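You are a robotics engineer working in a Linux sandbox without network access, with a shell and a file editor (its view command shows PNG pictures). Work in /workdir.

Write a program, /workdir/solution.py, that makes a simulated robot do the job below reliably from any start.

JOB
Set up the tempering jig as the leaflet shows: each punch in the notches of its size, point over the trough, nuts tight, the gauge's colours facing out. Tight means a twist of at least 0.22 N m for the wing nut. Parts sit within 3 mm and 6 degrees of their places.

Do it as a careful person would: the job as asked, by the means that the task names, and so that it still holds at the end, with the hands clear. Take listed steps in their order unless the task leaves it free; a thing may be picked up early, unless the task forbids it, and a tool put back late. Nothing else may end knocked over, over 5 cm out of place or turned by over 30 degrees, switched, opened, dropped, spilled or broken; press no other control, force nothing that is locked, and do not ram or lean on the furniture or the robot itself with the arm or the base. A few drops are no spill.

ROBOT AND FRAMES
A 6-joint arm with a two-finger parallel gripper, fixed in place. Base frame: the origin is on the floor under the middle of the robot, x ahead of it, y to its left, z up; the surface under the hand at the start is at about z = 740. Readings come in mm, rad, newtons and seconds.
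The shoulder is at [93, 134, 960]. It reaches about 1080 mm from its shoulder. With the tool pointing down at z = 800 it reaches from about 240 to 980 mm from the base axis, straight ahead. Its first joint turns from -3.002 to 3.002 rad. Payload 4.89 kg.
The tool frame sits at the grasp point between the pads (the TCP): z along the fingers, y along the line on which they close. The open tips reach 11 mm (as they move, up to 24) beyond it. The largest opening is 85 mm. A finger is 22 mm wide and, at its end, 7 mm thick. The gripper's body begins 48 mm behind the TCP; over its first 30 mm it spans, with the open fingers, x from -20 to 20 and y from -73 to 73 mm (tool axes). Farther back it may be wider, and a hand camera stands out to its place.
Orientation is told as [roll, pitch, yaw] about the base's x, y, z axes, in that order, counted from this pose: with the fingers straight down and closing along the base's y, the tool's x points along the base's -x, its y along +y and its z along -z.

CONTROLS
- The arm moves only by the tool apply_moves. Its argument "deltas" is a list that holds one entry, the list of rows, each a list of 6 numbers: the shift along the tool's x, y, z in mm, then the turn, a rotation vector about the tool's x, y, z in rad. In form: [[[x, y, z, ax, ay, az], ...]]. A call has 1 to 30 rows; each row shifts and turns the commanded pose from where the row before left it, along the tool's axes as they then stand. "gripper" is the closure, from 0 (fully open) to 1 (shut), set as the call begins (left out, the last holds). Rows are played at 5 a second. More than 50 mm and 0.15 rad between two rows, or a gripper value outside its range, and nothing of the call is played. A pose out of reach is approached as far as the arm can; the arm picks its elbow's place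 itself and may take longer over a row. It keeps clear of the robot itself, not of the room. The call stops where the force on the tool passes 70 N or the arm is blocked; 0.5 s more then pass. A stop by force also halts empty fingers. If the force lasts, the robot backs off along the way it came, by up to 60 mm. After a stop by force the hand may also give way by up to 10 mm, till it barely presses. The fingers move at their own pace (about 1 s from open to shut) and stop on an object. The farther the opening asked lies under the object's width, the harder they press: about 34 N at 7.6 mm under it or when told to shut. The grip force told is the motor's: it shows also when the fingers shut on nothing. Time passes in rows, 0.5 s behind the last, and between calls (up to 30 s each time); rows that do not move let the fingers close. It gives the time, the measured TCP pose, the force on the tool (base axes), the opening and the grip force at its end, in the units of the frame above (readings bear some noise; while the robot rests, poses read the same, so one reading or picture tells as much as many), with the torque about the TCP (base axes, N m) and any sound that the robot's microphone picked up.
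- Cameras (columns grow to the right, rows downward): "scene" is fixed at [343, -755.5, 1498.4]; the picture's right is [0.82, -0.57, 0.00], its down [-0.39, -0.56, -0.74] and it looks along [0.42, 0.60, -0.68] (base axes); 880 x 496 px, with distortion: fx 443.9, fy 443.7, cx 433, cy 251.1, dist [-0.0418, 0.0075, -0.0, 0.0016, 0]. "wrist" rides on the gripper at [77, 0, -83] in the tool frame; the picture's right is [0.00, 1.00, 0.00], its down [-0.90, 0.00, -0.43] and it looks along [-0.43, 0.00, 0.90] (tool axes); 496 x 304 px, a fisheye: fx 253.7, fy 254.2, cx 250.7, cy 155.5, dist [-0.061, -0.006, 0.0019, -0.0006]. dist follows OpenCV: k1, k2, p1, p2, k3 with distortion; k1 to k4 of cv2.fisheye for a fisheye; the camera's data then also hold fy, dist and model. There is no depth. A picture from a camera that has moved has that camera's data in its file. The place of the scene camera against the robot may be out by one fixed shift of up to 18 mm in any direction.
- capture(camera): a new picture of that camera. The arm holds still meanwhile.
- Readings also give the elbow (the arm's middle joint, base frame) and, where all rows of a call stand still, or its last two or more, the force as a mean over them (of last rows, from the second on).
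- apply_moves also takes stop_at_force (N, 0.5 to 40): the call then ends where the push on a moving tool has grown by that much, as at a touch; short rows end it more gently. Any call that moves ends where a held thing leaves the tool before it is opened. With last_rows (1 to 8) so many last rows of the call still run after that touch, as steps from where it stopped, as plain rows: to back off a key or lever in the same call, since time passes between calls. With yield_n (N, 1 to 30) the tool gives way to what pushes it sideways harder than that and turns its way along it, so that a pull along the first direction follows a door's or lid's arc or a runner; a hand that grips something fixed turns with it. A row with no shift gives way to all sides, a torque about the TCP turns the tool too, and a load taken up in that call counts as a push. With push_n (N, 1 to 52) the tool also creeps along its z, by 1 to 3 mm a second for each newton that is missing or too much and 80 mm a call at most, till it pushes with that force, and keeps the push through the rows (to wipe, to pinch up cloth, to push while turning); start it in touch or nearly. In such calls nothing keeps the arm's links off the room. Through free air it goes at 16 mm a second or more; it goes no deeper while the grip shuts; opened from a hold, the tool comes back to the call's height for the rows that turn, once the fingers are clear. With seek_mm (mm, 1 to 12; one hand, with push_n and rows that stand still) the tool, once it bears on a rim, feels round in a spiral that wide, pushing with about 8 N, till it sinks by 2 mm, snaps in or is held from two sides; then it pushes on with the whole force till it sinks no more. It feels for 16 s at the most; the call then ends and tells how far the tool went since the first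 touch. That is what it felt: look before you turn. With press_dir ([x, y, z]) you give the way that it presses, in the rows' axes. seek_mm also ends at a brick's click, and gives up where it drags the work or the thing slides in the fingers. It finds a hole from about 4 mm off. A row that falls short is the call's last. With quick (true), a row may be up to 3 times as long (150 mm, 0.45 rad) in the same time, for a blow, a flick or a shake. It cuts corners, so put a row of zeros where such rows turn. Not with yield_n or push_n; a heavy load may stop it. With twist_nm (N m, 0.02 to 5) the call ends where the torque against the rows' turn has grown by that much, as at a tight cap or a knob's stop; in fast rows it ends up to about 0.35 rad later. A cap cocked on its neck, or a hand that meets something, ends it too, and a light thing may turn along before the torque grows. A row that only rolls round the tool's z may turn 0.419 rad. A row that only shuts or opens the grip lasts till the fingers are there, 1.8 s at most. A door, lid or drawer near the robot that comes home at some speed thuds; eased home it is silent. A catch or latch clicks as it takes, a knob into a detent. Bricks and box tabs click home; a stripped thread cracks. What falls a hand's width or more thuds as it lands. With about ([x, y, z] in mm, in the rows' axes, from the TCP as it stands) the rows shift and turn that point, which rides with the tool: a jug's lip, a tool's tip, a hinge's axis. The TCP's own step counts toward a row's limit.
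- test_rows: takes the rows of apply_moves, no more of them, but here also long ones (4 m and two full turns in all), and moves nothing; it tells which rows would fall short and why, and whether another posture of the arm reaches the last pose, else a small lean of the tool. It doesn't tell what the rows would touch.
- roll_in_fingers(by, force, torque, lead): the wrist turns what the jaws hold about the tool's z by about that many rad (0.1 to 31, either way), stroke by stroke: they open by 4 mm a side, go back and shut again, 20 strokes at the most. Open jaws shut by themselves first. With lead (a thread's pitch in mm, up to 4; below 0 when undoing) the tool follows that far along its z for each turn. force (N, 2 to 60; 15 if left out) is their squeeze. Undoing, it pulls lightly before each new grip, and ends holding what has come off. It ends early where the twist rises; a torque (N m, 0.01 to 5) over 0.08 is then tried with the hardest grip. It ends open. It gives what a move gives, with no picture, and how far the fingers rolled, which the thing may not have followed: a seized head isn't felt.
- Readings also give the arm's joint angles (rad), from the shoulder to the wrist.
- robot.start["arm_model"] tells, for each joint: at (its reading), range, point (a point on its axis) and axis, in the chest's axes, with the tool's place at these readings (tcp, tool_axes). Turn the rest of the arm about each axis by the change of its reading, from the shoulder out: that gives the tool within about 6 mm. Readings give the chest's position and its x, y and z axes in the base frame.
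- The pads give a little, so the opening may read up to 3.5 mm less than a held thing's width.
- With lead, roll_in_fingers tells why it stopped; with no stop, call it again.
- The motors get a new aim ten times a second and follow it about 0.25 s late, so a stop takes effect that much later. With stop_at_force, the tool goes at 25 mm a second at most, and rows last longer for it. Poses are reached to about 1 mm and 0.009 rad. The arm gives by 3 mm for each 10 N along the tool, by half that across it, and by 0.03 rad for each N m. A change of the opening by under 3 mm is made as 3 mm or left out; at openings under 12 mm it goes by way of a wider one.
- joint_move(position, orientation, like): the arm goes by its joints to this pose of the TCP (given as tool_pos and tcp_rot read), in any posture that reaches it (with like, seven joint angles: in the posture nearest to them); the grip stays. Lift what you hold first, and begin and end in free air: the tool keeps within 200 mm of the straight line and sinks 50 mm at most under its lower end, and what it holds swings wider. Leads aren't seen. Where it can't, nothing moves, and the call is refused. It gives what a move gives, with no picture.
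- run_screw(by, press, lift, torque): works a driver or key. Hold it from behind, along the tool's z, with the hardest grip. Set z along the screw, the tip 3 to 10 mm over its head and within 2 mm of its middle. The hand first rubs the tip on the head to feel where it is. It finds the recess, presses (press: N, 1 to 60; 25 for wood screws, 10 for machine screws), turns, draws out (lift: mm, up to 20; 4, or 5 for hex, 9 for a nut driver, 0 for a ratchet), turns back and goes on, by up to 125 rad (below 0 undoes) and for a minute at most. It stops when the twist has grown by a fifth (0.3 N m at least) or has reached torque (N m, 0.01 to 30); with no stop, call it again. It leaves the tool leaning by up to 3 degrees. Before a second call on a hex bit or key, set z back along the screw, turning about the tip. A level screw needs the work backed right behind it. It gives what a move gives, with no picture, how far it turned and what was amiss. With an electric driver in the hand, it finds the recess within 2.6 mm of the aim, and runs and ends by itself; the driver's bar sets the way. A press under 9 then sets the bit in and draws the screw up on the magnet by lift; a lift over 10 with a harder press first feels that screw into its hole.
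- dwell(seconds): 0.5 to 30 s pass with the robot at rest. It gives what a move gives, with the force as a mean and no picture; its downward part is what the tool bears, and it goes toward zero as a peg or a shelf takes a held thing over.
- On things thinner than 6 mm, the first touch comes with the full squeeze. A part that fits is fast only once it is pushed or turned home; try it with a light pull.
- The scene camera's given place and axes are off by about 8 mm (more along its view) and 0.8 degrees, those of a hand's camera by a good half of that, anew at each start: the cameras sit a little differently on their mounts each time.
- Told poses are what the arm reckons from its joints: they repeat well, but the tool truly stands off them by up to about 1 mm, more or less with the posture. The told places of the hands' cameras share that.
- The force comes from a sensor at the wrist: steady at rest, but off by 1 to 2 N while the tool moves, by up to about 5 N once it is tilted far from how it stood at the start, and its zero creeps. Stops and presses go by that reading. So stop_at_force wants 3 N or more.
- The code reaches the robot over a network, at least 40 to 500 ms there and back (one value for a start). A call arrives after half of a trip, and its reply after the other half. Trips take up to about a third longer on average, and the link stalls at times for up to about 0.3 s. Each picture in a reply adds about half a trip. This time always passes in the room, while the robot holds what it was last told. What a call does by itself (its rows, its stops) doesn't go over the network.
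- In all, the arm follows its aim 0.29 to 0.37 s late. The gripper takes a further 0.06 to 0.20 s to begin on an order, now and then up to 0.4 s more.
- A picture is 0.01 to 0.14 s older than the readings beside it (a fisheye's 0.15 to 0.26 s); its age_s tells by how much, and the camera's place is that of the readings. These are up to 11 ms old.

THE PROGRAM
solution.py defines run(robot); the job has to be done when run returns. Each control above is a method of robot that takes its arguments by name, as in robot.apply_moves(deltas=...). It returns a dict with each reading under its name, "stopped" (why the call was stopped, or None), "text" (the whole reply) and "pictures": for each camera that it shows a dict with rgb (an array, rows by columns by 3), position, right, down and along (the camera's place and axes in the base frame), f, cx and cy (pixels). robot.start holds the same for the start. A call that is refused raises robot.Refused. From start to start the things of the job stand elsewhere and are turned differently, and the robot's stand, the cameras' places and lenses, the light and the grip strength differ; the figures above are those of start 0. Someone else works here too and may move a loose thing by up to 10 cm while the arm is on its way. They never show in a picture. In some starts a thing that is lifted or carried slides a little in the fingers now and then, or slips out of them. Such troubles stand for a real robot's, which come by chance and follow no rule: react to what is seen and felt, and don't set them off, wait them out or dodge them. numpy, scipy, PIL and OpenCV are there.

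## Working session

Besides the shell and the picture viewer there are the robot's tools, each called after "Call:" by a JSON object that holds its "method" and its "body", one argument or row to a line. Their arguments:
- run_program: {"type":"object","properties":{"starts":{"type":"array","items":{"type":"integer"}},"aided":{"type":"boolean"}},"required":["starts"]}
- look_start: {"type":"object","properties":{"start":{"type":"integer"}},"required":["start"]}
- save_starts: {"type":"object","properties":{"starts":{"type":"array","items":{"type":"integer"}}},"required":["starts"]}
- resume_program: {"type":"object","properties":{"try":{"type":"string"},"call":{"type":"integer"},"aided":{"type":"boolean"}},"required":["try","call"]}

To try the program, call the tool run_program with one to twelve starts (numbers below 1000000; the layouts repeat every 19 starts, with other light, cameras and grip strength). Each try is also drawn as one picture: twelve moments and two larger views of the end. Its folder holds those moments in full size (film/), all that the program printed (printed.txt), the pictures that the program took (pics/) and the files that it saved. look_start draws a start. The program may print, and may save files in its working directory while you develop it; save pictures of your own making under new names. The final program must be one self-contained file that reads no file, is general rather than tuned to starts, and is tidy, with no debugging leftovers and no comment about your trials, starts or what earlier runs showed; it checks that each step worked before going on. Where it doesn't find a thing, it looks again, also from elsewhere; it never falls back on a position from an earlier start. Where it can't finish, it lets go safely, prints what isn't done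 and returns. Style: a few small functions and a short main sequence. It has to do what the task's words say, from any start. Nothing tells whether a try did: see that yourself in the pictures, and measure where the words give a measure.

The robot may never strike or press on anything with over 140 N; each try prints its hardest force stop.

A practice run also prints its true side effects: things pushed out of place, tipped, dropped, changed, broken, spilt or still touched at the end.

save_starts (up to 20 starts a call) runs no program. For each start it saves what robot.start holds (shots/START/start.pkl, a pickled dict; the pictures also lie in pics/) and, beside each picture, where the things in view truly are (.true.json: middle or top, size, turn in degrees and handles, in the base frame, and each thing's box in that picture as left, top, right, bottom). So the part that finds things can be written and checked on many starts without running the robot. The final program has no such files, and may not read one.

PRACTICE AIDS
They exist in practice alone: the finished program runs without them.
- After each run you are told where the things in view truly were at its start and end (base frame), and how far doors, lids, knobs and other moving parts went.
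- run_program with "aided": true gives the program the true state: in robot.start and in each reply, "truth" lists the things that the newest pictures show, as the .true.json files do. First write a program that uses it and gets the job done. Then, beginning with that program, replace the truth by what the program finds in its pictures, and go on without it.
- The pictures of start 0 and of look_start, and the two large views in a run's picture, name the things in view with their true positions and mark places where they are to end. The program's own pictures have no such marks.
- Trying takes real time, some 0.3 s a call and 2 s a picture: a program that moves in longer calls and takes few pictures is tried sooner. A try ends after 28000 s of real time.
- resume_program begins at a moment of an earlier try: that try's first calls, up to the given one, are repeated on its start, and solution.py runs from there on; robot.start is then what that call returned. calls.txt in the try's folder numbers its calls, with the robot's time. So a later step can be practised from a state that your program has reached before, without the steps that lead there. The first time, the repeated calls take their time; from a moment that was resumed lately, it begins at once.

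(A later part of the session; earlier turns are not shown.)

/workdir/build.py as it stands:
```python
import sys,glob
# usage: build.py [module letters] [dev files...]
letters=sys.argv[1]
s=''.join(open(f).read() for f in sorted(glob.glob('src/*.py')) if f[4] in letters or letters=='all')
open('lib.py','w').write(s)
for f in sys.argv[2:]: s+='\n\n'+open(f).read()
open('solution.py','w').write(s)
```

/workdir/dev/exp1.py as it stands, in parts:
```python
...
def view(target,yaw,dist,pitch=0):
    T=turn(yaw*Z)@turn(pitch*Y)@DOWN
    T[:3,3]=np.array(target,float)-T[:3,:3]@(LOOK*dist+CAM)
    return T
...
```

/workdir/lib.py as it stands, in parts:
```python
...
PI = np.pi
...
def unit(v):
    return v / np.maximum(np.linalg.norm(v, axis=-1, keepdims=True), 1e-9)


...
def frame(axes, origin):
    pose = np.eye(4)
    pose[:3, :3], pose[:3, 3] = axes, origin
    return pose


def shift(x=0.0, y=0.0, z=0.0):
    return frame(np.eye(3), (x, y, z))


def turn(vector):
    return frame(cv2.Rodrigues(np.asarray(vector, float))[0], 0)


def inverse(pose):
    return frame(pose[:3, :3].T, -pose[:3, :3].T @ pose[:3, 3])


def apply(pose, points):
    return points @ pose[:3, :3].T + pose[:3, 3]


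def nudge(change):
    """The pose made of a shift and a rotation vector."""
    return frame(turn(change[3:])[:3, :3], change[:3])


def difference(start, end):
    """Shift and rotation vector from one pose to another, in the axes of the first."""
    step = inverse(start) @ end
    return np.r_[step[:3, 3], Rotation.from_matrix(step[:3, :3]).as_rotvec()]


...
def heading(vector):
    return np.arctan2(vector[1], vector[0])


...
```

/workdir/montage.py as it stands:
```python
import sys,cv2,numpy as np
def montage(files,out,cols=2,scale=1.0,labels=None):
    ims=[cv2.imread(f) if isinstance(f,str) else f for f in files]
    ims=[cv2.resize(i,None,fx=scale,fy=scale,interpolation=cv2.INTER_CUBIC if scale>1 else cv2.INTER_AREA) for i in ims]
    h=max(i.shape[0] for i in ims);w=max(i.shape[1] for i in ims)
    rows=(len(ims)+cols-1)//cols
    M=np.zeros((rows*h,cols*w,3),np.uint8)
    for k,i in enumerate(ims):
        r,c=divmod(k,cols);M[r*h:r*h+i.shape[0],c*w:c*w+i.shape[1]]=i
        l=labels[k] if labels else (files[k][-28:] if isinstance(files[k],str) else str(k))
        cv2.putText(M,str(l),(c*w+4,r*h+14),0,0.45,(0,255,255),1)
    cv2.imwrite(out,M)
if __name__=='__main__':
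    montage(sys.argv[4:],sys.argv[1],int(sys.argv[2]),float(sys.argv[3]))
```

View /workdir/tmp/a.png

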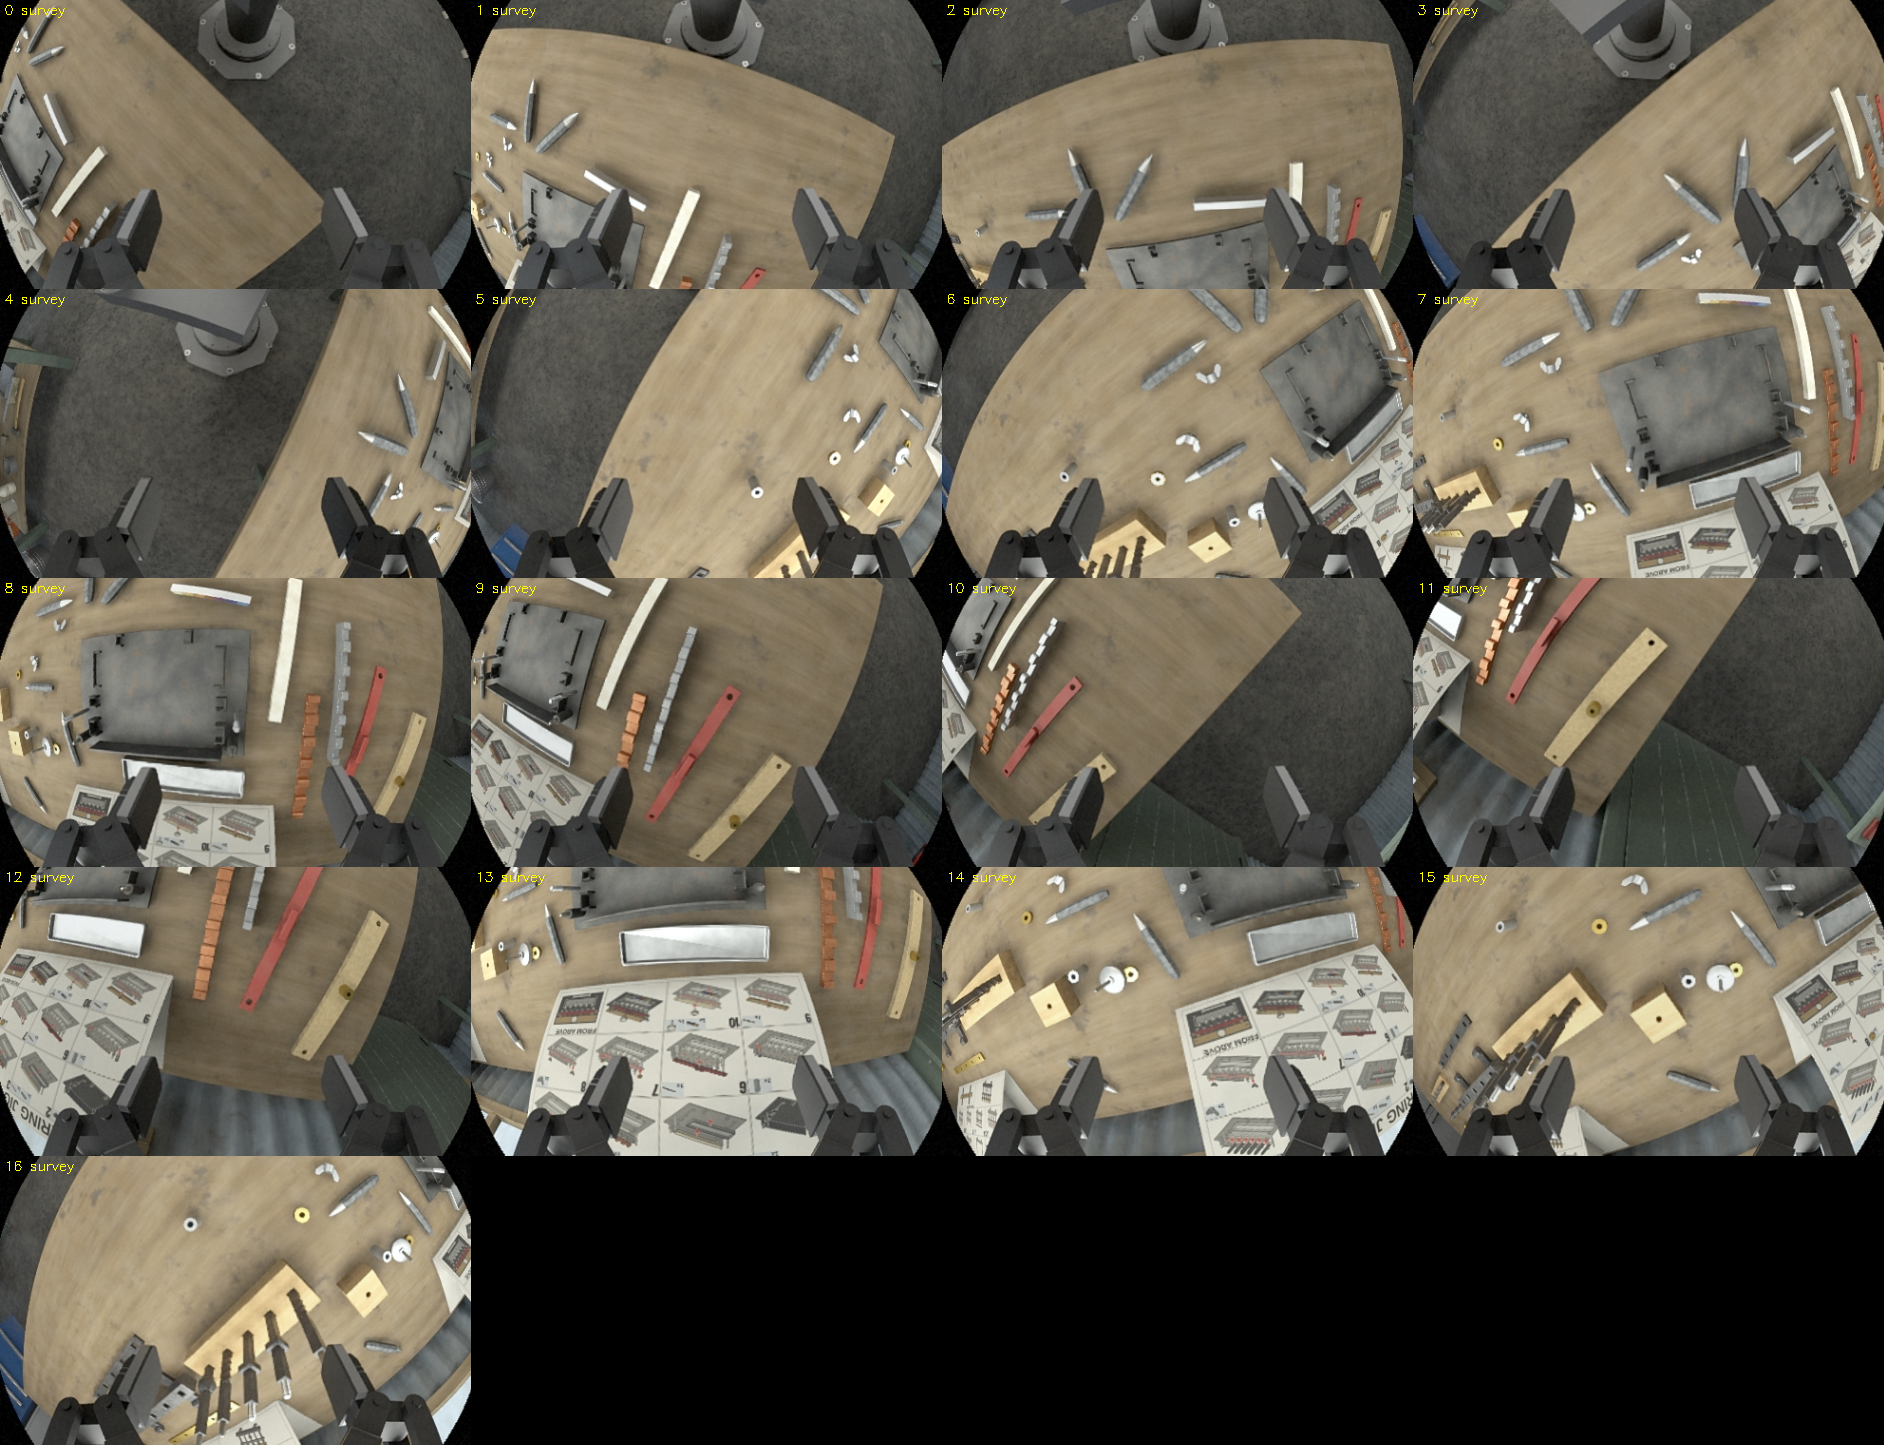

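```bash
cd /workdir; cat > src/c_shapes.py <<'E'


# ---------------------------------------------------------------- shapes

def ring(radius, z, sides=20, x=0.0, y=0.0):
    angles = (np.arange(sides) + 0.5) * 2 * PI / sides
    return np.c_[x + radius * np.cos(angles), y + radius * np.sin(angles), np.full(sides, float(z))]


def rectangle(xs, ys, z):
    return np.array([(xs[i], ys[j], z) for i, j in ((0, 0), (1, 0), (1, 1), (0, 1))], float)


def box(xs, ys, zs):
    return np.array([rectangle(xs, ys, z) for z in zs])


def lathe(profile, sides=20, x=0.0, y=0.0):
    return np.array([ring(radius, z, sides, x, y) for radius, z in profile])


def prism(outline, half_width):
    return np.array([[(x, y, z) for x, z in outline] for y in (-half_width, half_width)], float)


def span(half, middle=0.0):
    return middle - half, middle + half


def faces_and_edges(solid):
    """Planes of a convex stack of rings, and its edges as two ends and the normals of the two faces that meet."""
    nxt, middle = np.roll(solid, -1, 1), solid.mean((0, 1))
    sides = unit(np.cross(nxt[1:] - solid[:-1], solid[1:] - nxt[:-1]))
    sides *= np.sign(((solid[:-1] - middle) * sides).sum(2, keepdims=True))
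    caps = [unit(np.cross(solid[k], nxt[k]).sum(0)) for k in (0, -1)]
    caps = [cap * np.sign(cap @ (solid[k, 0] - middle)) for cap, k in zip(caps, (0, -1))]
    normals = np.concatenate([0 * sides[:1] + caps[0], sides, 0 * sides[:1] + caps[1]])
    around = np.stack([solid, nxt, normals[:-1], normals[1:]], 2)
    along = np.stack([solid[:-1], solid[1:], sides, np.roll(sides, 1, 1)], 2)
    planes, points = np.r_[sides.reshape(-1, 3), caps], np.r_[solid[:-1].reshape(-1, 3), solid[[0, -1], 0]]
    return np.c_[planes, (planes * points).sum(1)], np.r_[around.reshape(-1, 4, 3), along.reshape(-1, 4, 3)]


class Shape:
    """Convex solids with points along their edges. Rims are outlines of holes, each with its face's normal."""

    def __init__(self, solids, rims=(), step=2.5):
        self.solids = solids
        self.corners = np.concatenate([solid.reshape(-1, 3) for solid in solids])
        self.middle = (self.corners.min(0) + self.corners.max(0)) / 2
        self.radius = np.linalg.norm(self.corners - self.middle, axis=1).max()
        planes, edges = zip(*map(faces_and_edges, solids))
        self.planes, self.first = np.concatenate(planes), np.cumsum([0] + [len(p) for p in planes[:-1]])
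        rims = [np.stack([rim, np.roll(rim, -1, 0), 0 * rim + normal, 0 * rim - normal], 1) for rim, normal in rims]
        edges = np.concatenate(list(edges) + rims)
        counts = np.maximum(1, np.round(np.linalg.norm(edges[:, 1] - edges[:, 0], axis=1) / step)).astype(int)
        start, end, left, right = np.repeat(edges, counts, 0).transpose(1, 0, 2)
        points = start + np.concatenate([(np.arange(n) + 0.5) / n for n in counts])[:, None] * (end - start)
        across = 0.3 * (left - right)
        seam = (self.holds(points + across) | self.holds(points - across)) & (abs((left * right).sum(1)) < 0.3)
        keep = ~seam | self.holds(points + 0.3 * (left + right))
        self.points, self.tangents, self.left, self.right = points[keep], unit(end - start)[keep], left[keep], right[keep]
        self.sharp = (self.left * self.right).sum(1) < 0.8

    def depth(self, points):
        """How far points lie inside the shape; below zero outside."""
        return -np.maximum.reduceat(points @ self.planes[:, :3].T - self.planes[:, 3], self.first, 1).min(1)

    def holds(self, points):
        return self.depth(points) > 0

    def hides(self, points, eye):
        slope = unit(eye - points) @ self.planes[:, :3].T
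        cut = (self.planes[:, 3] - 0.25 - points @ self.planes[:, :3].T) / np.where(abs(slope) < 1e-9, 1e-9, slope)
        enter = np.maximum.reduceat(np.where(slope <= -1e-9, cut, -1e9), self.first, 1)
        leave = np.minimum.reduceat(np.where(slope > -1e-9, cut, 1e9), self.first, 1)
        return ((enter < leave) & (leave > 0)).any(1)

    def facing(self, eye):
        """Indices of the points on outlines and creases that face the eye, and which of them are on outlines."""
        left, right = (((eye - self.points) * normals).sum(1) > 0 for normals in (self.left, self.right))
        index = np.flatnonzero((left != right) | (left & right & self.sharp))
        return index, (left != right)[index]


def hand_boxes(opening):
    """Middles and half sizes of boxes round the fingers, their links, the body and the camera, in tool axes."""
    side, tip = opening / 2, tip_length(opening)
    limits = [((-20, 20), (-50, 50), (-82, -48)), ((-40, 40), (-42, 42), (-205, -78)),
              ((38, 102), (-20, 20), (-137, -78)), ((-57, -35), (-20, 20), (-137, -83))]
    for sign in (-1, 1):
        limits += [(xs, sorted(sign * np.array(ys)), zs) for xs, ys, zs in (
            ((-11, 11), (side, side + 7.5), (tip - 39, tip)),
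            ((-7.5, 7.5), (side + 7, side + 12), (tip - 39, tip - 9)),
            ((-19.5, 19.5), (side + 1, side + 15), (-60, tip - 37)),
            ((-14, 14), (side + 12, side + 33), (-60, tip - 41)),
            ((-14, 14), (30, 62 + 0.13 * opening), (-82, tip - 60)))]
    limits = np.array(limits, float)
    return limits.mean(2), np.diff(limits)[..., 0] / 2


def tip_length(opening):
    """How far the finger tips reach past the TCP."""
    return np.sqrt(57.15 ** 2 - (opening / 2 - 4.9) ** 2) - 32.6


def box_corners(middles, halves):
    return middles[:, None] + halves[:, None] * np.array(list(itertools.product((-1, 1), repeat=3)))
E
cat > src/e_camera.py <<'E'


# ---------------------------------------------------------------- camera and edge fitting

ON_TABLE = (8, 8, 0.01, 1e-4, 1e-4, 0.2)
COARSE = (7, 5, 3, 2, 2)
FINE = (4, 3, 2, 2, 2)


class Picture:
    """A wrist camera picture. All pictures of a run share one array that corrects the camera's told place."""

    def __init__(self, shot, tool, opening, mount):
        left, _, right = np.linalg.svd(np.array([shot['right'], shot['down'], shot['along']], float).T)
        self.told, self.tool, self.mount = frame(left @ right, shot['position']), tool, mount
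        self.scale, self.centre = np.array([shot['f'], shot['fy']]), np.array([shot['cx'], shot['cy']])
        self.lens = np.r_[shot['dist'][::-1], 1]
        self.rgb = shot['rgb']
        self.tones = cv2.GaussianBlur(np.sqrt(self.rgb.astype(np.float32) / 255), (0, 0), 0.6)
        self.usable = self.clear_of_hand(opening)
        self.cache = {}

    @property
    def pose(self):
        return self.told @ nudge(self.mount)

    def project(self, points):
        pose = self.pose
        local = (points - pose[:3, 3]) @ pose[:3, :3]
        off = np.hypot(local[..., 0], local[..., 1])
        angle = np.minimum(np.arctan2(off, local[..., 2]), 1.5)
        stretch = angle * np.polyval(self.lens, angle ** 2) / np.maximum(off, 1e-9)
        return local[..., :2] * stretch[..., None] * self.scale + self.centre

    def clear_of_hand(self, opening):
        usable = np.zeros(self.rgb.shape[:2], np.uint8)
        cv2.circle(usable, tuple(int(c) for c in self.centre), int(0.95 * self.scale[0]), 1, -1)
        usable[:3] = usable[-3:] = usable[:, :3] = usable[:, -3:] = 0
        middles, halves = hand_boxes(opening)
        for corners in box_corners(middles[4:], halves[4:] + 1.0):
            outline = cv2.convexHull(self.project(apply(self.tool, corners)).astype(np.int32))
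            cv2.fillConvexPoly(usable, outline, 0)
        return usable

    def sample(self, image, pixels, blend=cv2.INTER_LINEAR):
        pixels = np.atleast_3d(pixels.T).T.astype(np.float32) if pixels.ndim == 2 else pixels.astype(np.float32)
        return cv2.remap(image, pixels[..., 0], pixels[..., 1], blend)

    def shows(self, pixels):
        u, v = np.moveaxis(np.round(pixels).astype(int), -1, 0)
        return self.usable[np.clip(v, 0, self.usable.shape[0] - 1), np.clip(u, 0, self.usable.shape[1] - 1)] > 0


def unhidden(points, eye, others):
    """Which points no other (shape, pose) hides from the eye."""
    free, sight = np.ones(len(points), bool), unit(points - eye)
    for shape, pose in others:
        offset = apply(pose, shape.middle) - eye
        near = free & (offset @ offset - (sight @ offset) ** 2 < shape.radius ** 2)
        if near.any():
            back = inverse(pose)
            free[near] = ~shape.hides(apply(back, points[near]), apply(back, eye))
    return free


def visible_edges(picture, shape, pose, others):
    """Indices of a shape's edge points that the picture shows, and which of them are on outlines."""
    eye = picture.pose[:3, 3]
    index, outline = shape.facing(apply(inverse(pose), eye))
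    points = apply(pose, shape.points[index])
    keep = picture.shows(picture.project(points))
    keep[keep] = unhidden(points[keep], eye, [(shape, pose), *others])
    return index[keep], outline[keep]


def match_edges(picture, shape, pose, index, reach):
    """Seeks a picture edge across each model edge. Gives the points, their pixels per mm, offsets and strengths."""
    points, tangents = apply(pose, shape.points[index]), shape.tangents[index] @ pose[:3, :3].T
    sideways = unit(np.cross(points - picture.pose[:3, 3], tangents))
    pixels, ahead, aside = picture.project(np.stack([points, points + 0.5 * tangents, points + sideways]))
    along = unit(ahead - pixels)
    across = along @ np.array([[0.0, 1.0], [-1.0, 0.0]])
    steps = np.arange(-reach - 1, reach + 1.01, 0.5)
    scan = pixels[:, None] + steps[:, None] * across[:, None]
    profile = sum(picture.sample(picture.tones, scan + k * along[:, None], cv2.INTER_CUBIC) for k in (-1.2, 0, 1.2)) / 3
    slope = np.linalg.norm(profile[:, 2:] - profile[:, :-2], axis=2)
    peak = (slope[:, 1:-1] >= slope[:, 2:]) & (slope[:, 1:-1] > slope[:, :-2]) & picture.shows(scan[:, 2:-2])
    merit = peak * np.sqrt(np.minimum(slope[:, 1:-1], 0.08)) * np.exp(-2 * (steps[2:-2] / reach) ** 2)
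    best, rows = merit.argmax(1), np.arange(len(points))
    before, top, after = slope[rows, best], slope[rows, best + 1], slope[rows, best + 2]
    offsets = steps[best + 2] + 0.25 * np.clip((before - after) / np.minimum(before - 2 * top + after, -1e-6), -2, 2)
    strength = np.clip((top - 0.012) / 0.03, 0, 1) * (merit.max(1) > 0)
    return points, sideways * ((aside - pixels) * across).sum(1, keepdims=True), offsets, strength


def motion_rows(points, gains, pose):
    """How far edge points move in the picture for a shift and a turn in the axes of a pose."""
    return np.c_[gains @ pose[:3, :3], np.cross(points - pose[:3, 3], gains) @ pose[:3, :3]]


def robust_step(rows, offsets, strength, reach, spread, moved):
    """A least squares step that discounts stray matches and keeps the whole change within the prior spread."""
    step, prior = np.zeros(len(spread)), 1 / np.square(spread)
    for _ in range(6):
        weights = strength / (1 + (4 * (rows @ step - offsets) / reach) ** 2) / reach ** 2
        step = np.linalg.solve(rows.T @ (rows * weights[:, None]) + np.diag(prior),
                               rows.T @ (weights * offsets) - prior * moved)
    return step


def fit(shape, pose, pictures, spread=ON_TABLE, reaches=FINE, others=(), axes=None):
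    """Moves a shape onto its edges in the pictures. Gives its pose and the share of its outline that is there."""
    axes = np.eye(3) if axes is None else axes
    moved, support = np.zeros(6), 0.0
    for count, reach in enumerate(reaches):
        if count % 2 == 0:
            seen = [(picture, *visible_edges(picture, shape, pose, others)) for picture in pictures]
            seen = [view for view in seen if len(view[1])]
        if sum(len(index) for _, index, _ in seen) < 10:
            return pose, 0.0
        matches = [match_edges(picture, shape, pose, index, reach) for picture, index, _ in seen]
        points, gains, offsets, strength = map(np.concatenate, zip(*matches))
        pivot = frame(axes, apply(pose, shape.middle))
        rows = motion_rows(points, gains, pivot)
        step = robust_step(rows, offsets, strength, reach, spread, moved)
        moved += step
        pose = pivot @ nudge(step) @ inverse(pivot) @ pose
        weights = np.where(np.concatenate([outline for _, _, outline in seen]), 1.0, 0.3)
        support = np.average(strength * np.exp(-(rows @ step - offsets) ** 2), weights=weights)
    return pose, support


def calibrate(shape, pose, pictures, others=()):
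    """Fits the camera's mount along with a fixed shape seen from all round. Gives the shape's pose."""
    mount, moved = pictures[0].mount, np.zeros(12)
    spread = np.array([8, 8, 8, 0.015, 0.015, 0.015, 10, 10, 2, 0.002, 0.002, 0.05])
    for reach in (12, 9, 6, 4, 3, 2, 2, 2):
        blocks = []
        for picture in pictures:
            index, _ = visible_edges(picture, shape, pose, others)
            points, gains, offsets, strength = match_edges(picture, shape, pose, index, reach)
            blocks.append((np.c_[-motion_rows(points, gains, picture.pose), motion_rows(points, gains, pose)],
                           offsets, strength))
        step = robust_step(*map(np.concatenate, zip(*blocks)), reach, spread, moved)
        moved += step
        mount += step[:6]
        pose = pose @ nudge(step[6:])
    return pose
E
cat > src/d_parts.py <<'E'


# ---------------------------------------------------------------- the jig and its parts
# The jig's origin lies on the table under the plate's middle, x towards its back wall.

TABLE, PLATE = 740.0, 10.0
STUD_X, STUD_Y, STUD_TOP, PIN_X, PIN_Y, PIN_TOP, WALL_X = 29.5, 135.0, 89.0, 71.3, 131.0, 75.5, 87.2
TROUGH_X, STEEL_X, COPPER_X, GAUGE_X = -42.3, 12.5, 56.5, -87.6


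def jig_shape():
    solids = [box(span(100), span(150), (0, PLATE)), box((WALL_X, WALL_X + 4), span(115), (PLATE, 51))]
    pockets = ((TROUGH_X, 28.0, 111.4, 12.6, 15.0, 3.0), (STEEL_X, 5.9, 115.5, 11.6, 26.0, 4.0),
               (COPPER_X, 10.4, 115.5, 11.6, 34.0, 4.0), (GAUGE_X, 6.6, 60.6, 7.7, 19.4, 3.8))
    for side in (-1, 1):
        for x, half, end, leg, top, wall in pockets:
            solids.append(box(span(half + wall, x), (side * end, side * (end + wall)), (PLATE, top)))
            solids += [box((x + s * half, x + s * (half + wall)), (side * (end - leg), side * end), (PLATE, top))
                       for s in (-1, 1)]
        solids += [lathe([(4.1, PLATE), (4.1, STUD_TOP - 1.5), (3.1, STUD_TOP)], 14, STUD_X, side * STUD_Y),
                   lathe([(7.7, PLATE), (7.7, 54.3)], 14, PIN_X, side * PIN_Y),
                   lathe([(3.4, 54.3), (3.4, PIN_TOP - 4), (1.9, PIN_TOP)], 12, PIN_X, side * PIN_Y)]
    return Shape(solids, step=4)
E
python build.py abcde; cat > dv.py <<'E'
import pickle,time,glob
from lib import *
from montage import montage
np.set_printoptions(suppress=True,linewidth=170,precision=2)
def load(run):
    L=pickle.load(open(f'runs/{run}/log.pkl','rb'));mount=np.zeros(6)
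    for l in L: l['P']=Picture(l['pic'],l['pose'],l['width'],mount)
    return L
def overlay(P,O,k=3,crop=None,g=1.4,mask=False,others=()):
    im=cv2.resize(cv2.cvtColor(P.rgb,cv2.COLOR_RGB2BGR),None,fx=k,fy=k,interpolation=cv2.INTER_CUBIC)
    im=np.clip(255*(im/255.)**(1/g),0,255).astype(np.uint8)
    if mask:
        m=cv2.resize(P.usable,None,fx=k,fy=k,interpolation=cv2.INTER_NEAREST);im[m==0,2]=np.minimum(255,im[m==0,2].astype(int)+60)
    for S,T in O:
        i,_=visible_edges(P,S,T,[o for o in list(O)+list(others) if o[1] is not T]);uv=P.project(apply(T,S.points[i]))
        for p in uv: cv2.circle(im,tuple(int(v) for v in np.round(((p+.5)*k-.5)*16)),11,(0,255,0),-1,cv2.LINE_AA,4)
    if crop is not None:
        ctr=P.project(np.array(crop[0],float));M=np.float32([[1,0,crop[1]/2-ctr[0]*k],[0,1,crop[2]/2-ctr[1]*k]])
        im=cv2.warpAffine(im,M,(crop[1],crop[2]))
    return im
E
cat > t1.py <<'E'
from dv import *
S=jig_shape();print(len(S.points),len(S.planes))
for s in range(6):
    L=load(f'007_start{s}');J=np.array([t for t in L[7]['truth'] if 'jig' in t['name']][0]['centre']);J[2]=740
    P=[l['P'] for l in L if l['tag']=='jig'];t=time.time()
    T=calibrate(S,shift(*J),P);d=difference(shift(*J),T)
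    print(s,P[0].mount*[1,1,1,1e3,1e3,1e3],d*[1,1,1,1e3,1e3,1e3],round(time.time()-t,1))
    print('   ',np.array([difference(T,fit(S,T,[p])[0])[[0,1,5]]*[1,1,1e3] for p in P]).T.round(1).tolist(),np.array([fit(S,T,[p])[1] for p in P]))
    if s==0:
        H=[l['P'] for l in L if l['tag']=='hand']
        montage([overlay(p,[(S,T)],1.9,mask=True) for p in (P[1],P[3],P[6],H[0],H[2],H[3])],'tmp/a.png',2)
E
python t1.py
```

```text
2696 300
0 [ 2.32 -1.83  2.84  4.09  4.58  7.18] [ 1.86  0.21  0.39  0.01 -1.82 -1.95] 0.5
    [[0.3, -0.1, 0.3, -0.0, 0.2, -0.0, -0.2, -0.1], [-0.0, 0.2, -0.1, -0.0, 0.1, -0.1, -0.2, -0.1], [-0.2, -0.2, 1.9, -0.2, -2.7, 0.9, -1.0, 1.0]] [0.61 0.61 0.67 0.6  0.64 0.6  0.52 0.6 ]
1 [-0.27  6.1  -0.62 -1.94 -2.11  0.44] [-0.07 -0.01  0.74 -0.08  0.73 -1.42] 0.5
    [[0.2, -0.0, -0.2, 0.0, 0.1, 0.1, -0.1, -0.1], [0.0, -0.5, -0.0, 0.1, -0.3, 0.2, -0.0, 0.2], [0.6, 1.3, -1.3, -1.6, -3.4, 1.5, 0.2, 0.5]] [0.55 0.55 0.53 0.55 0.46 0.51 0.51 0.51]
2 [-5.03  2.13  4.49 -4.77 -0.64 -8.11] [ 0.58  0.65  0.54 -0.36 -0.37 -0.27] 0.4
    [[0.3, -0.1, 0.0, -0.1, 0.6, 0.2, -0.1, -0.3], [-0.2, -0.2, -0.3, -0.4, 0.1, 0.4, -0.1, 0.1], [0.3, 0.1, -0.1, -1.1, -1.4, 0.3, -0.3, 2.0]] [0.65 0.67 0.67 0.68 0.68 0.64 0.63 0.66]
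3 [-1.1   1.12  1.34 -0.37 -2.11  4.57] [ 0.98  0.07  0.7   0.51 -0.42 -0.18] 0.5
    [[0.3, 0.1, -0.2, 0.0, 0.1, 0.0, -0.2, -0.1], [0.0, -0.1, 0.0, -0.0, 0.1, -0.1, 0.2, -0.1], [0.3, -0.2, -1.0, -0.9, -1.4, 0.9, -0.0, 0.7]] [0.69 0.74 0.71 0.69 0.7  0.71 0.66 0.71]
4 [ 2.56  0.72  3.   -4.74  2.6  -0.2 ] [ 0.2  -0.58  1.12  0.79 -0.34 -0.89] 0.4
    [[0.3, 0.0, -0.2, 0.0, 0.0, -0.1, -0.0], [-0.2, -0.4, -0.0, 0.3, 0.0, 0.0, 0.2], [-0.3, 0.5, -0.6, -1.0, 0.3, 0.1, 0.9]] [0.63 0.65 0.62 0.64 0.59 0.6  0.64]
5 [-4.38  3.75 -7.39 -6.36  4.84 -2.06] [ 1.16 -0.17  0.61  0.87 -0.1   1.12] 0.5
    [[0.1, 0.1, -0.2, -0.0, 0.1, -0.2, -0.1], [-0.0, -0.6, 0.0, 0.1, 0.3, 0.2, -0.0], [0.1, 1.2, -1.6, -0.3, 0.7, -1.4, 0.7]] [0.59 0.58 0.54 0.54 0.55 0.52 0.55]
```

View /workdir/tmp/a.png

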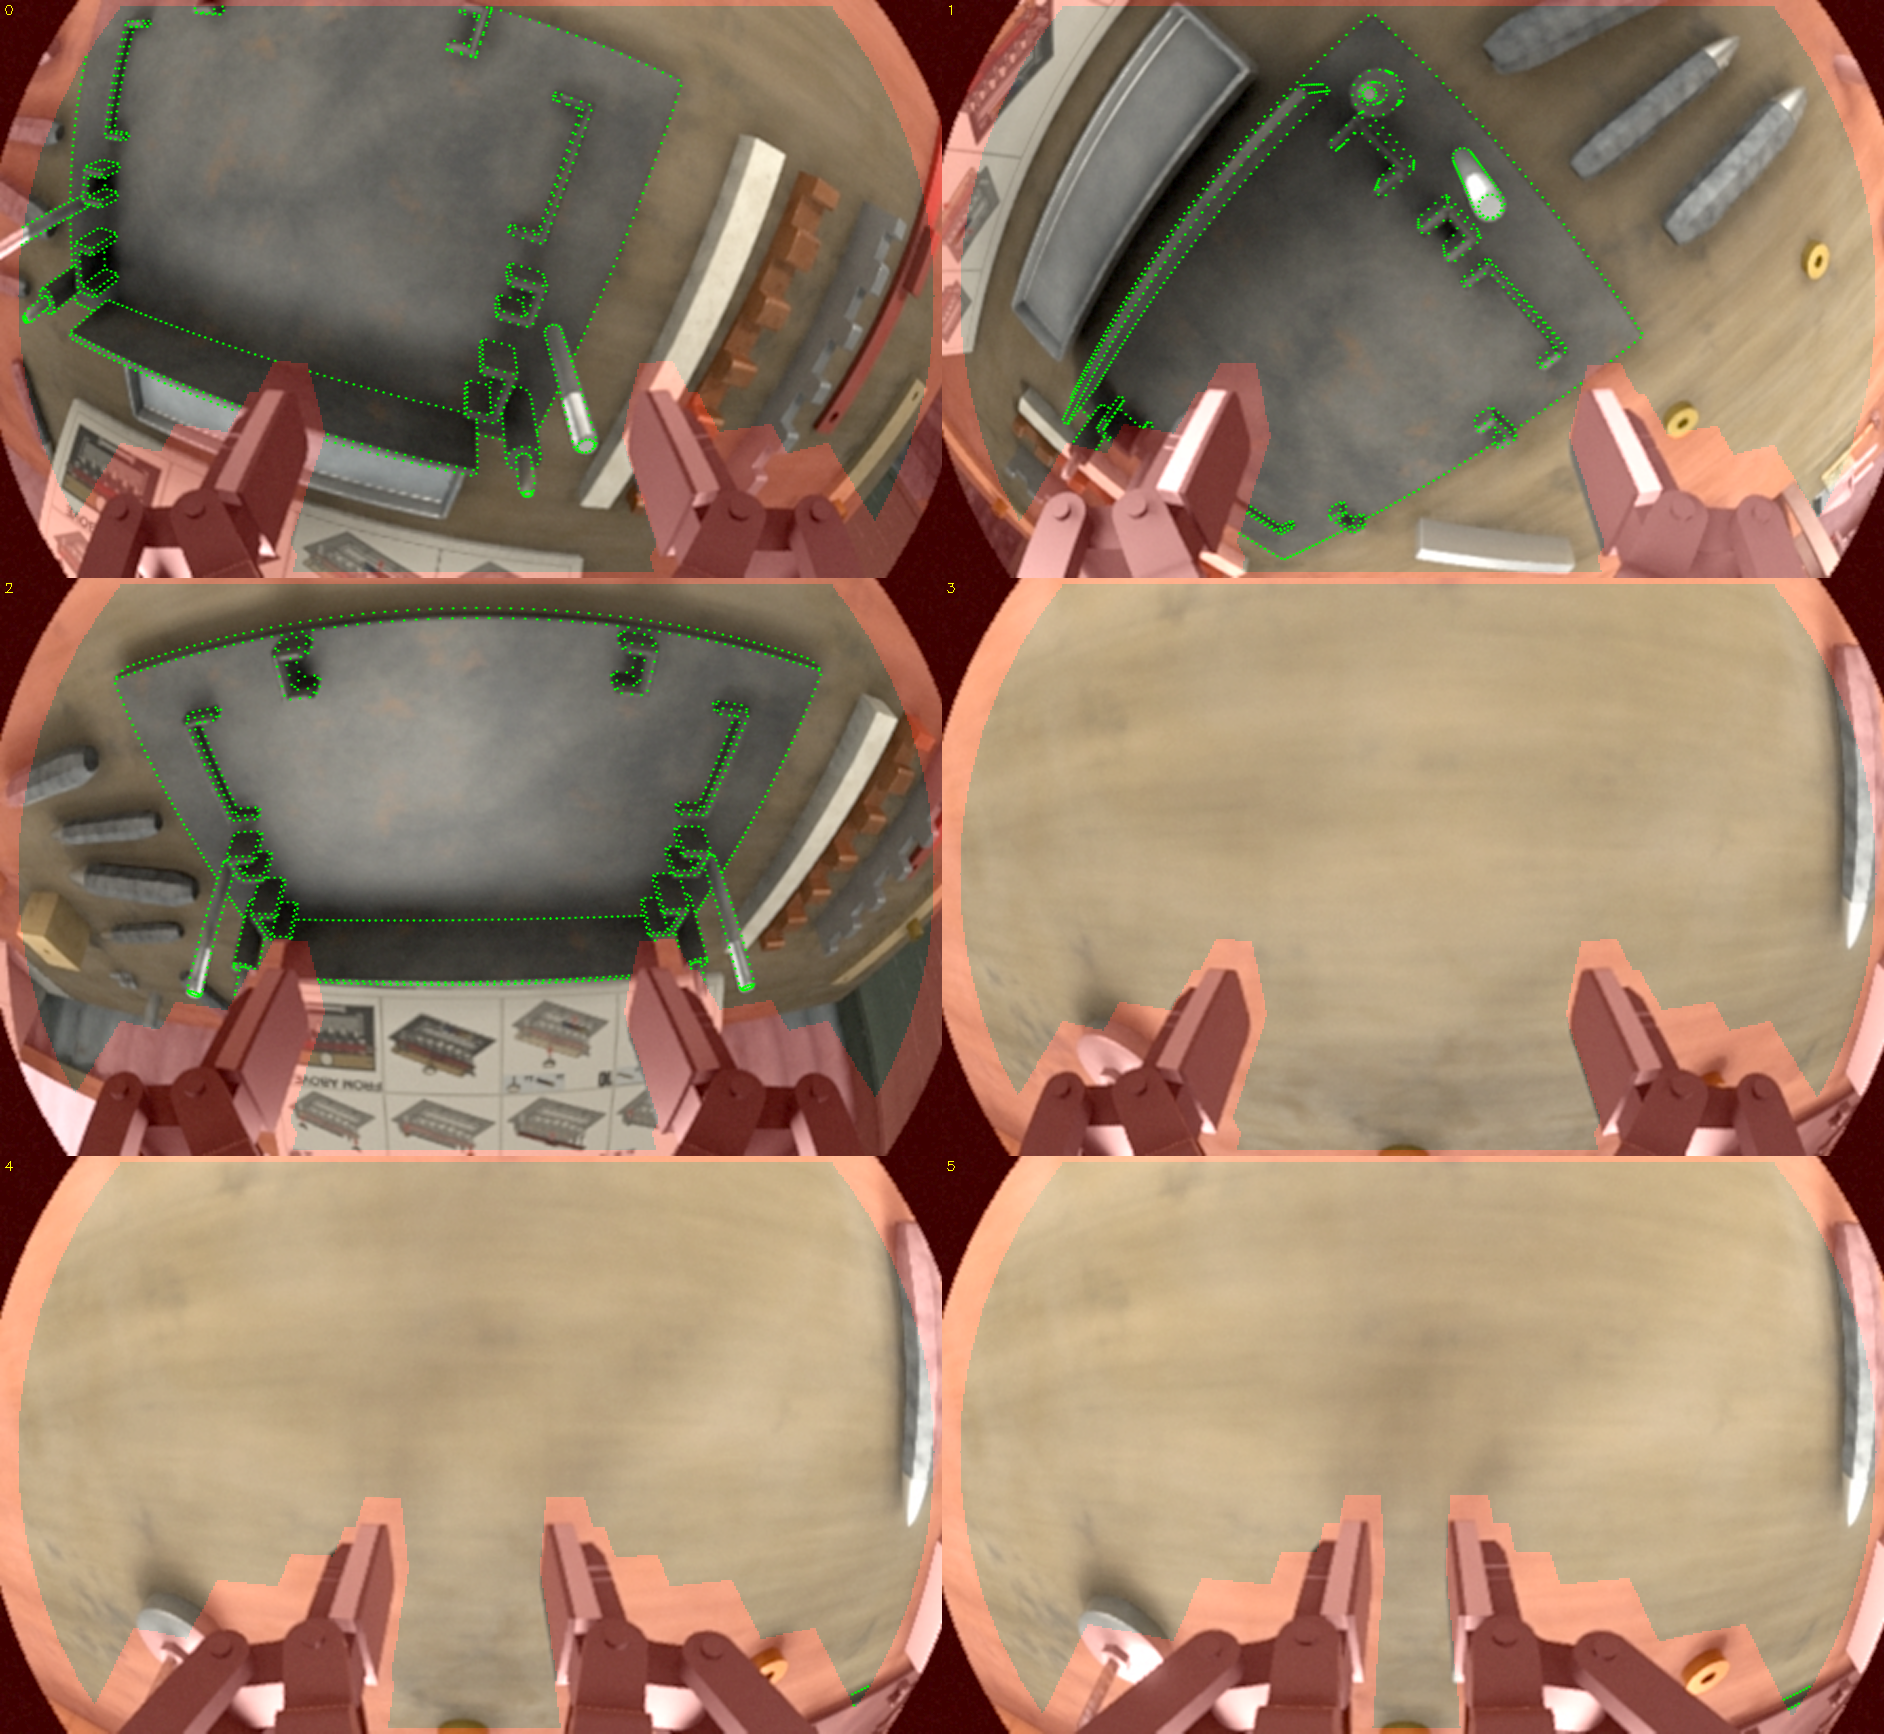

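```bash
cd /workdir; cat > pfit.py <<'E'
from dv import *
def pfit(build,par,sets,sig=1.5,reaches=(3,2,2,2),cal=False,spread=ON_TABLE,fixed=(),maxd=330):
    """sets: list of [pose,pictures,others]; refines shared shape parameters, poses (and mounts if cal)"""
    keys=[k for k in par if k not in fixed];rng=np.random.default_rng(0)
    par={k:v+(rng.uniform(-.01,.01) if k in keys else 0) for k,v in par.items()};p0=dict(par);nk=len(keys);ns=12 if cal else 6
    sp=np.r_[[sig]*nk,np.tile(np.r_[spread,[8,8,8,.015,.015,.015]][:ns],len(sets))];moved=np.zeros(len(sp))
    for reach in reaches:
        S=build(par);D=[]
        for k in keys:
            for h in (1e-4,-1e-4,1e-6):
                Q=build({**par,k:par[k]+h}).points
                if Q.shape==S.points.shape: D.append((Q-S.points)/h);break
            else: D.append(0*S.points)
        D=np.stack(D,1);B=[]
        for j,(T,pics,oth) in enumerate(sets):
            for P in pics:
                i,_=visible_edges(P,S,T,oth);i=i[np.linalg.norm(apply(T,S.points[i])-P.pose[:3,3],axis=1)<maxd]
                if len(i)<5: continue
                pts,g,off,st=match_edges(P,S,T,i,reach);R=np.zeros((len(i),len(sp)))
                R[:,:nk]=(D[i]*(g@T[:3,:3])[:,None]).sum(2);o=nk+ns*j
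                R[:,o:o+6]=motion_rows(pts,g,frame(np.eye(3),T[:3,3]))
                if cal:R[:,o+6:o+12]=-motion_rows(pts,g,P.pose)
                B.append((R,off,st))
        R,off,st=map(np.concatenate,zip(*B));x=robust_step(R,off,st,reach,sp,moved);moved+=x
        for k,d in zip(keys,x):par[k]+=d
        for j,s in enumerate(sets):
            o=nk+ns*j;pv=frame(np.eye(3),s[0][:3,3]);s[0]=pv@nudge(x[o:o+6])@inverse(pv)@s[0]
            if cal:s[1][0].mount+=x[o+6:o+12]
    print('n',len(off),'med',np.median(abs((R@x-off)[st>.5])).round(3),{k:round(float(par[k]),2) for k in keys})
    return par
E
cat > t2.py <<'E'
from pfit import *
par=dict(t=10,L=100,W=150,tx=-42.3,tw=28,ty=111.4,tl=12.6,th=15,tt=3,sx=12.5,sw=5.9,sy=115.5,sl=11.6,sh=26,st=4,cx=56.5,cw=10.4,cy=115.5,cl=11.6,ch=34,ct=4,gx=-87.6,gw=6.6,gy=60.6,gl=7.7,gh=19.4,gt=3.8,wx=87.2,wt=4,wy=115,wh=51,bx=29.5,by=135,br=4.1,bh=89,px=71.3,py=131,pr=7.7,ph=54.3,qr=3.4,qh=75.5)
def build(p):
    t=p['t'];solids=[box(span(p['L']),span(p['W']),(0,t)),box((p['wx'],p['wx']+p['wt']),span(p['wy']),(t,p['wh']))]
    for side in(-1,1):
        for k in 'tscg':
            x,half,end,leg,top,wall=[p[k+q] for q in 'xwylht']
            solids.append(box(span(half + wall, x), (side * end, side * (end + wall)), (t, top)))
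            solids += [box((x + s * half, x + s * (half + wall)), (side * (end - leg), side * end), (t, top)) for s in (-1, 1)]
        solids+=[lathe([(p['br'],t),(p['br'],p['bh']-1.5),(p['br']-1,p['bh'])],14,p['bx'],side*p['by']),lathe([(p['pr'],t),(p['pr'],p['ph'])],14,p['px'],side*p['py']),lathe([(p['qr'],p['ph']),(p['qr'],p['qh']-4),(p['qr']-1.5,p['qh'])],12,p['px'],side*p['py'])]
    return Shape(solids,step=3)
sets=[];S=jig_shape()
for s in range(6):
    L=load(f'007_start{s}');J=np.array([t for t in L[7]['truth'] if 'jig' in t['name']][0]['centre']);J[2]=740
    P=[l['P'] for l in L if l['tag']=='jig'];T=calibrate(S,shift(*J),P)
    for p,l in zip(P,[l for l in L if l['tag']=='jig']):p.usable=p.clear_of_hand(l['width'])
    sets.append([shift(T[0,3],T[1,3],740)@turn(heading(T[:3,0])*Z),P,()])
import copy
pfit(build,par,sets,cal=True,spread=(8,8,.05,1e-3,1e-3,.1))
for s in sets:print(s[1][0].mount*[1,1,1,1e3,1e3,1e3])
pfit(build,par,sets,cal=True,spread=(8,8,3,1e-3,1e-3,.1))
for s in sets:print(s[1][0].mount*[1,1,1,1e3,1e3,1e3],s[0][:3,3])
E
python t2.py
```

```text
n 49084 med 0.395 {'t': 10.67, 'L': 99.17, 'W': 149.33, 'tx': -42.04, 'tw': 27.97, 'ty': 110.77, 'tl': 12.05, 'th': 16.01, 'tt': 3.18, 'sx': 12.91, 'sw': 5.86, 'sy': 115.32, 'sl': 11.47, 'sh': 26.6, 'st': 4.03, 'cx': 56.88, 'cw': 10.43, 'cy': 115.28, 'cl': 11.44, 'ch': 34.86, 'ct': 4.15, 'gx': -87.1, 'gw': 6.78, 'gy': 60.59, 'gl': 7.9, 'gh': 20.09, 'gt': 3.54, 'wx': 87.69, 'wt': 3.91, 'wy': 114.18, 'wh': 51.03, 'bx': 29.98, 'by': 134.85, 'br': 3.78, 'bh': 90.04, 'px': 71.73, 'py': 130.91, 'pr': 7.67, 'ph': 55.03, 'qr': 3.45, 'qh': 75.61}
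[ 2.27 -1.81  3.15  4.44  4.86  7.3 ]
[-0.29  5.68  0.02 -3.28 -2.15  0.51]
[-5.49  2.05  5.01 -5.54  0.01 -7.18]
[-1.28  1.02  1.85 -0.43 -1.41  4.44]
[ 2.5   0.26  3.84 -5.18  3.08 -0.42]
[-4.33  3.33 -6.88 -7.85  5.19 -3.09]
n 49029 med 0.386 {'t': 8.21, 'L': 99.18, 'W': 149.32, 'tx': -42.1, 'tw': 27.98, 'ty': 110.75, 'tl': 12.03, 'th': 13.59, 'tt': 3.25, 'sx': 12.93, 'sw': 5.85, 'sy': 115.3, 'sl': 11.44, 'sh': 24.18, 'st': 4.05, 'cx': 56.88, 'cw': 10.42, 'cy': 115.26, 'cl': 11.42, 'ch': 32.43, 'ct': 4.15, 'gx': -87.09, 'gw': 6.72, 'gy': 60.57, 'gl': 7.87, 'gh': 17.74, 'gt': 3.66, 'wx': 87.71, 'wt': 3.93, 'wy': 114.18, 'wh': 48.57, 'bx': 30.01, 'by': 134.85, 'br': 3.77, 'bh': 87.61, 'px': 71.71, 'py': 130.89, 'pr': 7.66, 'ph': 52.7, 'qr': 3.44, 'qh': 73.36}
[ 2.27 -1.89  3.2   4.2   4.89  7.24] [696.34 -54.77 742.38]
[-0.32  5.68  0.08 -3.2  -1.98  0.42] [ 694.41 -105.13  742.42]
[-5.5   2.04  4.89 -5.78  0.11 -7.18] [595.22  -4.69 742.57]
[-1.32  1.01  1.62 -0.78 -1.18  4.48] [ 695.54 -104.96  742.66]
[ 2.48  0.44  3.46 -5.33  3.17 -0.44] [ 644.67 -205.62  742.97]
[-4.33  3.34 -6.97 -7.97  5.16 -3.12] [ 695.66 -155.17  742.57]
```

```bash
cd /workdir; cat > src/d_parts.py <<'E'


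# ---------------------------------------------------------------- the jig and its parts
# The jig's origin lies on the table under the plate's middle, x towards its back wall.

TABLE, PLATE = 740.0, 10.0
STUD_X, STUD_Y, STUD_TOP, PIN_X, PIN_Y, PIN_TOP, POST_TOP = 30.0, 135.0, 89.0, 71.8, 131.0, 75.0, 54.3
TROUGH_X, STEEL_X, COPPER_X, GAUGE_X, WALL_X = -42.0, 13.0, 57.0, -87.0, 87.8
COMB_TOP, PUNCH_TOP = 45.0, 52.5
PUNCHES = {'small punch': (16, 120, 95), 'medium punch': (19, 125, 57), 'large punch': (22, 130, 19)}


def jig_shape():
    solids = [box(span(99.2), span(149.3), (0, PLATE)), box((WALL_X, WALL_X + 3.9), span(114.2), (PLATE, 50.3))]
    pockets = ((TROUGH_X, 28.0, 110.8, 12.0, 15.3, 3.2), (STEEL_X, 5.9, 115.3, 11.5, 26.0, 4.0),
               (COPPER_X, 10.4, 115.3, 11.5, 34.1, 4.1), (GAUGE_X, 6.7, 60.6, 7.9, 19.4, 3.6))
    for side in (-1, 1):
        for x, half, end, leg, top, wall in pockets:
            solids.append(box(span(half + wall, x), (side * end, side * (end + wall)), (PLATE, top)))
            solids += [box((x + s * half, x + s * (half + wall)), (side * (end - leg), side * end), (PLATE, top))
                       for s in (-1, 1)]
        solids += [lathe([(3.9, PLATE), (3.9, STUD_TOP - 1.2), (2.9, STUD_TOP + 0.3)], 14, STUD_X, side * STUD_Y),
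                   lathe([(7.7, PLATE), (7.7, POST_TOP)], 14, PIN_X, side * PIN_Y),
                   lathe([(3.4, POST_TOP), (3.4, PIN_TOP - 4), (1.9, PIN_TOP)], 12, PIN_X, side * PIN_Y)]
    return Shape(solids, step=4)


def comb_shape(width, height):
    notches = sorted((side * place, size) for size, _, place in PUNCHES.values() for side in (-1, 1))
    solids, start = [], [(-115, height), (-115, 0)]
    for place, size in notches:
        left, right = span(size / 2 + 0.85, place)
        solids.append(prism(start + [(left, 0), (left, height - 4.3), (left - 1.6, height)], width / 2))
        solids.append(box((left, right), span(width / 2), (0, height - size + PUNCH_TOP - COMB_TOP)))
        start = [(right + 1.6, height), (right, height - 4.3), (right, 0)]
    return Shape(solids + [prism(start + [(115, 0), (115, height)], width / 2)], step=3.5)


def punch_shape(size, length):
    """The origin is the middle of the axis, and the point lies towards x."""
    radius, end = size / 2, length / 2
    shank = lathe([(0.65 * radius, -end), (1.082 * radius, 12 - end), (1.082 * radius, end - 38),
                   (0.97 * radius, end - 29)], 8)
    point = lathe([(0.94 * radius, end - 29), (0.63 * radius, end - 14.5), (0.5, end)], 10)
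    return Shape([shank[..., [2, 0, 1]], point[..., [2, 0, 1]]], step=3)


def trough_shape():
    walls = [box(span(110), span(1.5, side * 25.5), (0, 16.5)) for side in (-1, 1)]
    ends = [box(span(1.5, side * 108.5), span(24), (0, 16.5)) for side in (-1, 1)]
    return Shape(walls + ends + [box(span(107), span(24), (0, 2))], step=4)


def tube_shape(radius, height):
    return Shape([lathe([(radius, 0), (radius, height)], 24)], [(ring(4.0, height, 12), Z), (ring(4.0, 0, 12), -Z)], 2)


def bar_shape():
    return Shape([box(span(150), span(11), (0, 7)), box(span(24.5), span(5), (7, 22))],
                 [(ring(4.6, 7, 12, side * STUD_Y), Z) for side in (-1, 1)], 3.5)


def cover_shape():
    holes = [(ring(3.85, 12, 12, side * PIN_Y), Z) for side in (-1, 1)] + [(ring(3.1, 32, 12), Z)]
    return Shape([box(span(145), span(20), (0, 12)), lathe([(9.7, 12), (9.7, 32)])], holes, 3.5)


def nut_shape():
    """The bore lies along z and the wings along x."""
    wing = np.array([(7.5, 0.6), (19.5, 14), (19.5, 21.9), (13, 21.9), (7.5, 14)])
    return Shape([lathe([(8, 0), (8, 12.7)], 16)] + [prism(wing * (side, 1), 2) for side in (-1, 1)],
                 [(ring(3.8, 12.7, 12), Z), (ring(3.8, 0, 12), -Z)], 1.5)


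def thermometer_shape():
    """The origin is the middle of the dial's face, and the stem lies towards z."""
    return Shape([lathe([(22.1, 0), (22.1, 10)], 28), lathe([(6.5, 10), (6.5, 18)], 12),
                  lathe([(2.75, 18), (2.75, 51), (1.3, 54.2)], 10)], step=2)


def rack_shape():
    return Shape([box(span(117.5), span(39), (0, 50))] + [box(span(7, x), span(7), (50, 220)) for x in
                                                        (-94, -47, 0, 47, 94)], step=6)
E
python build.py abcde; cat > t3.py <<'E'
from dv import *
def oddness(picture):
    logs=np.log(cv2.GaussianBlur(picture.rgb.astype(np.float32),(0,0),0.8)+6)
    feat=np.dstack([logs.mean(2),logs[...,0]-logs[...,2],logs[...,1]-(logs[...,0]+logs[...,2])/2])
    return feat
for s,i in ((0,7),(1,6),(2,14),(4,15),(5,9),(3,16)):
    L=load(f'007_start{s}');P=L[i]['P'];f=oddness(P)
    im=np.hstack([cv2.cvtColor(P.rgb,cv2.COLOR_RGB2BGR)]+[cv2.cvtColor(np.clip(x,0,255).astype(np.uint8),cv2.COLOR_GRAY2BGR) for x in ((f[...,0]-3)*100,f[...,1]*200+50,f[...,2]*800+128)])
    cv2.imwrite(f'tmp/f{s}.png',im)
montage([f'tmp/f{s}.png' for s in range(6)],'tmp/a.png',1,1.0)
E
python t3.py
```

```text
(no output)
```

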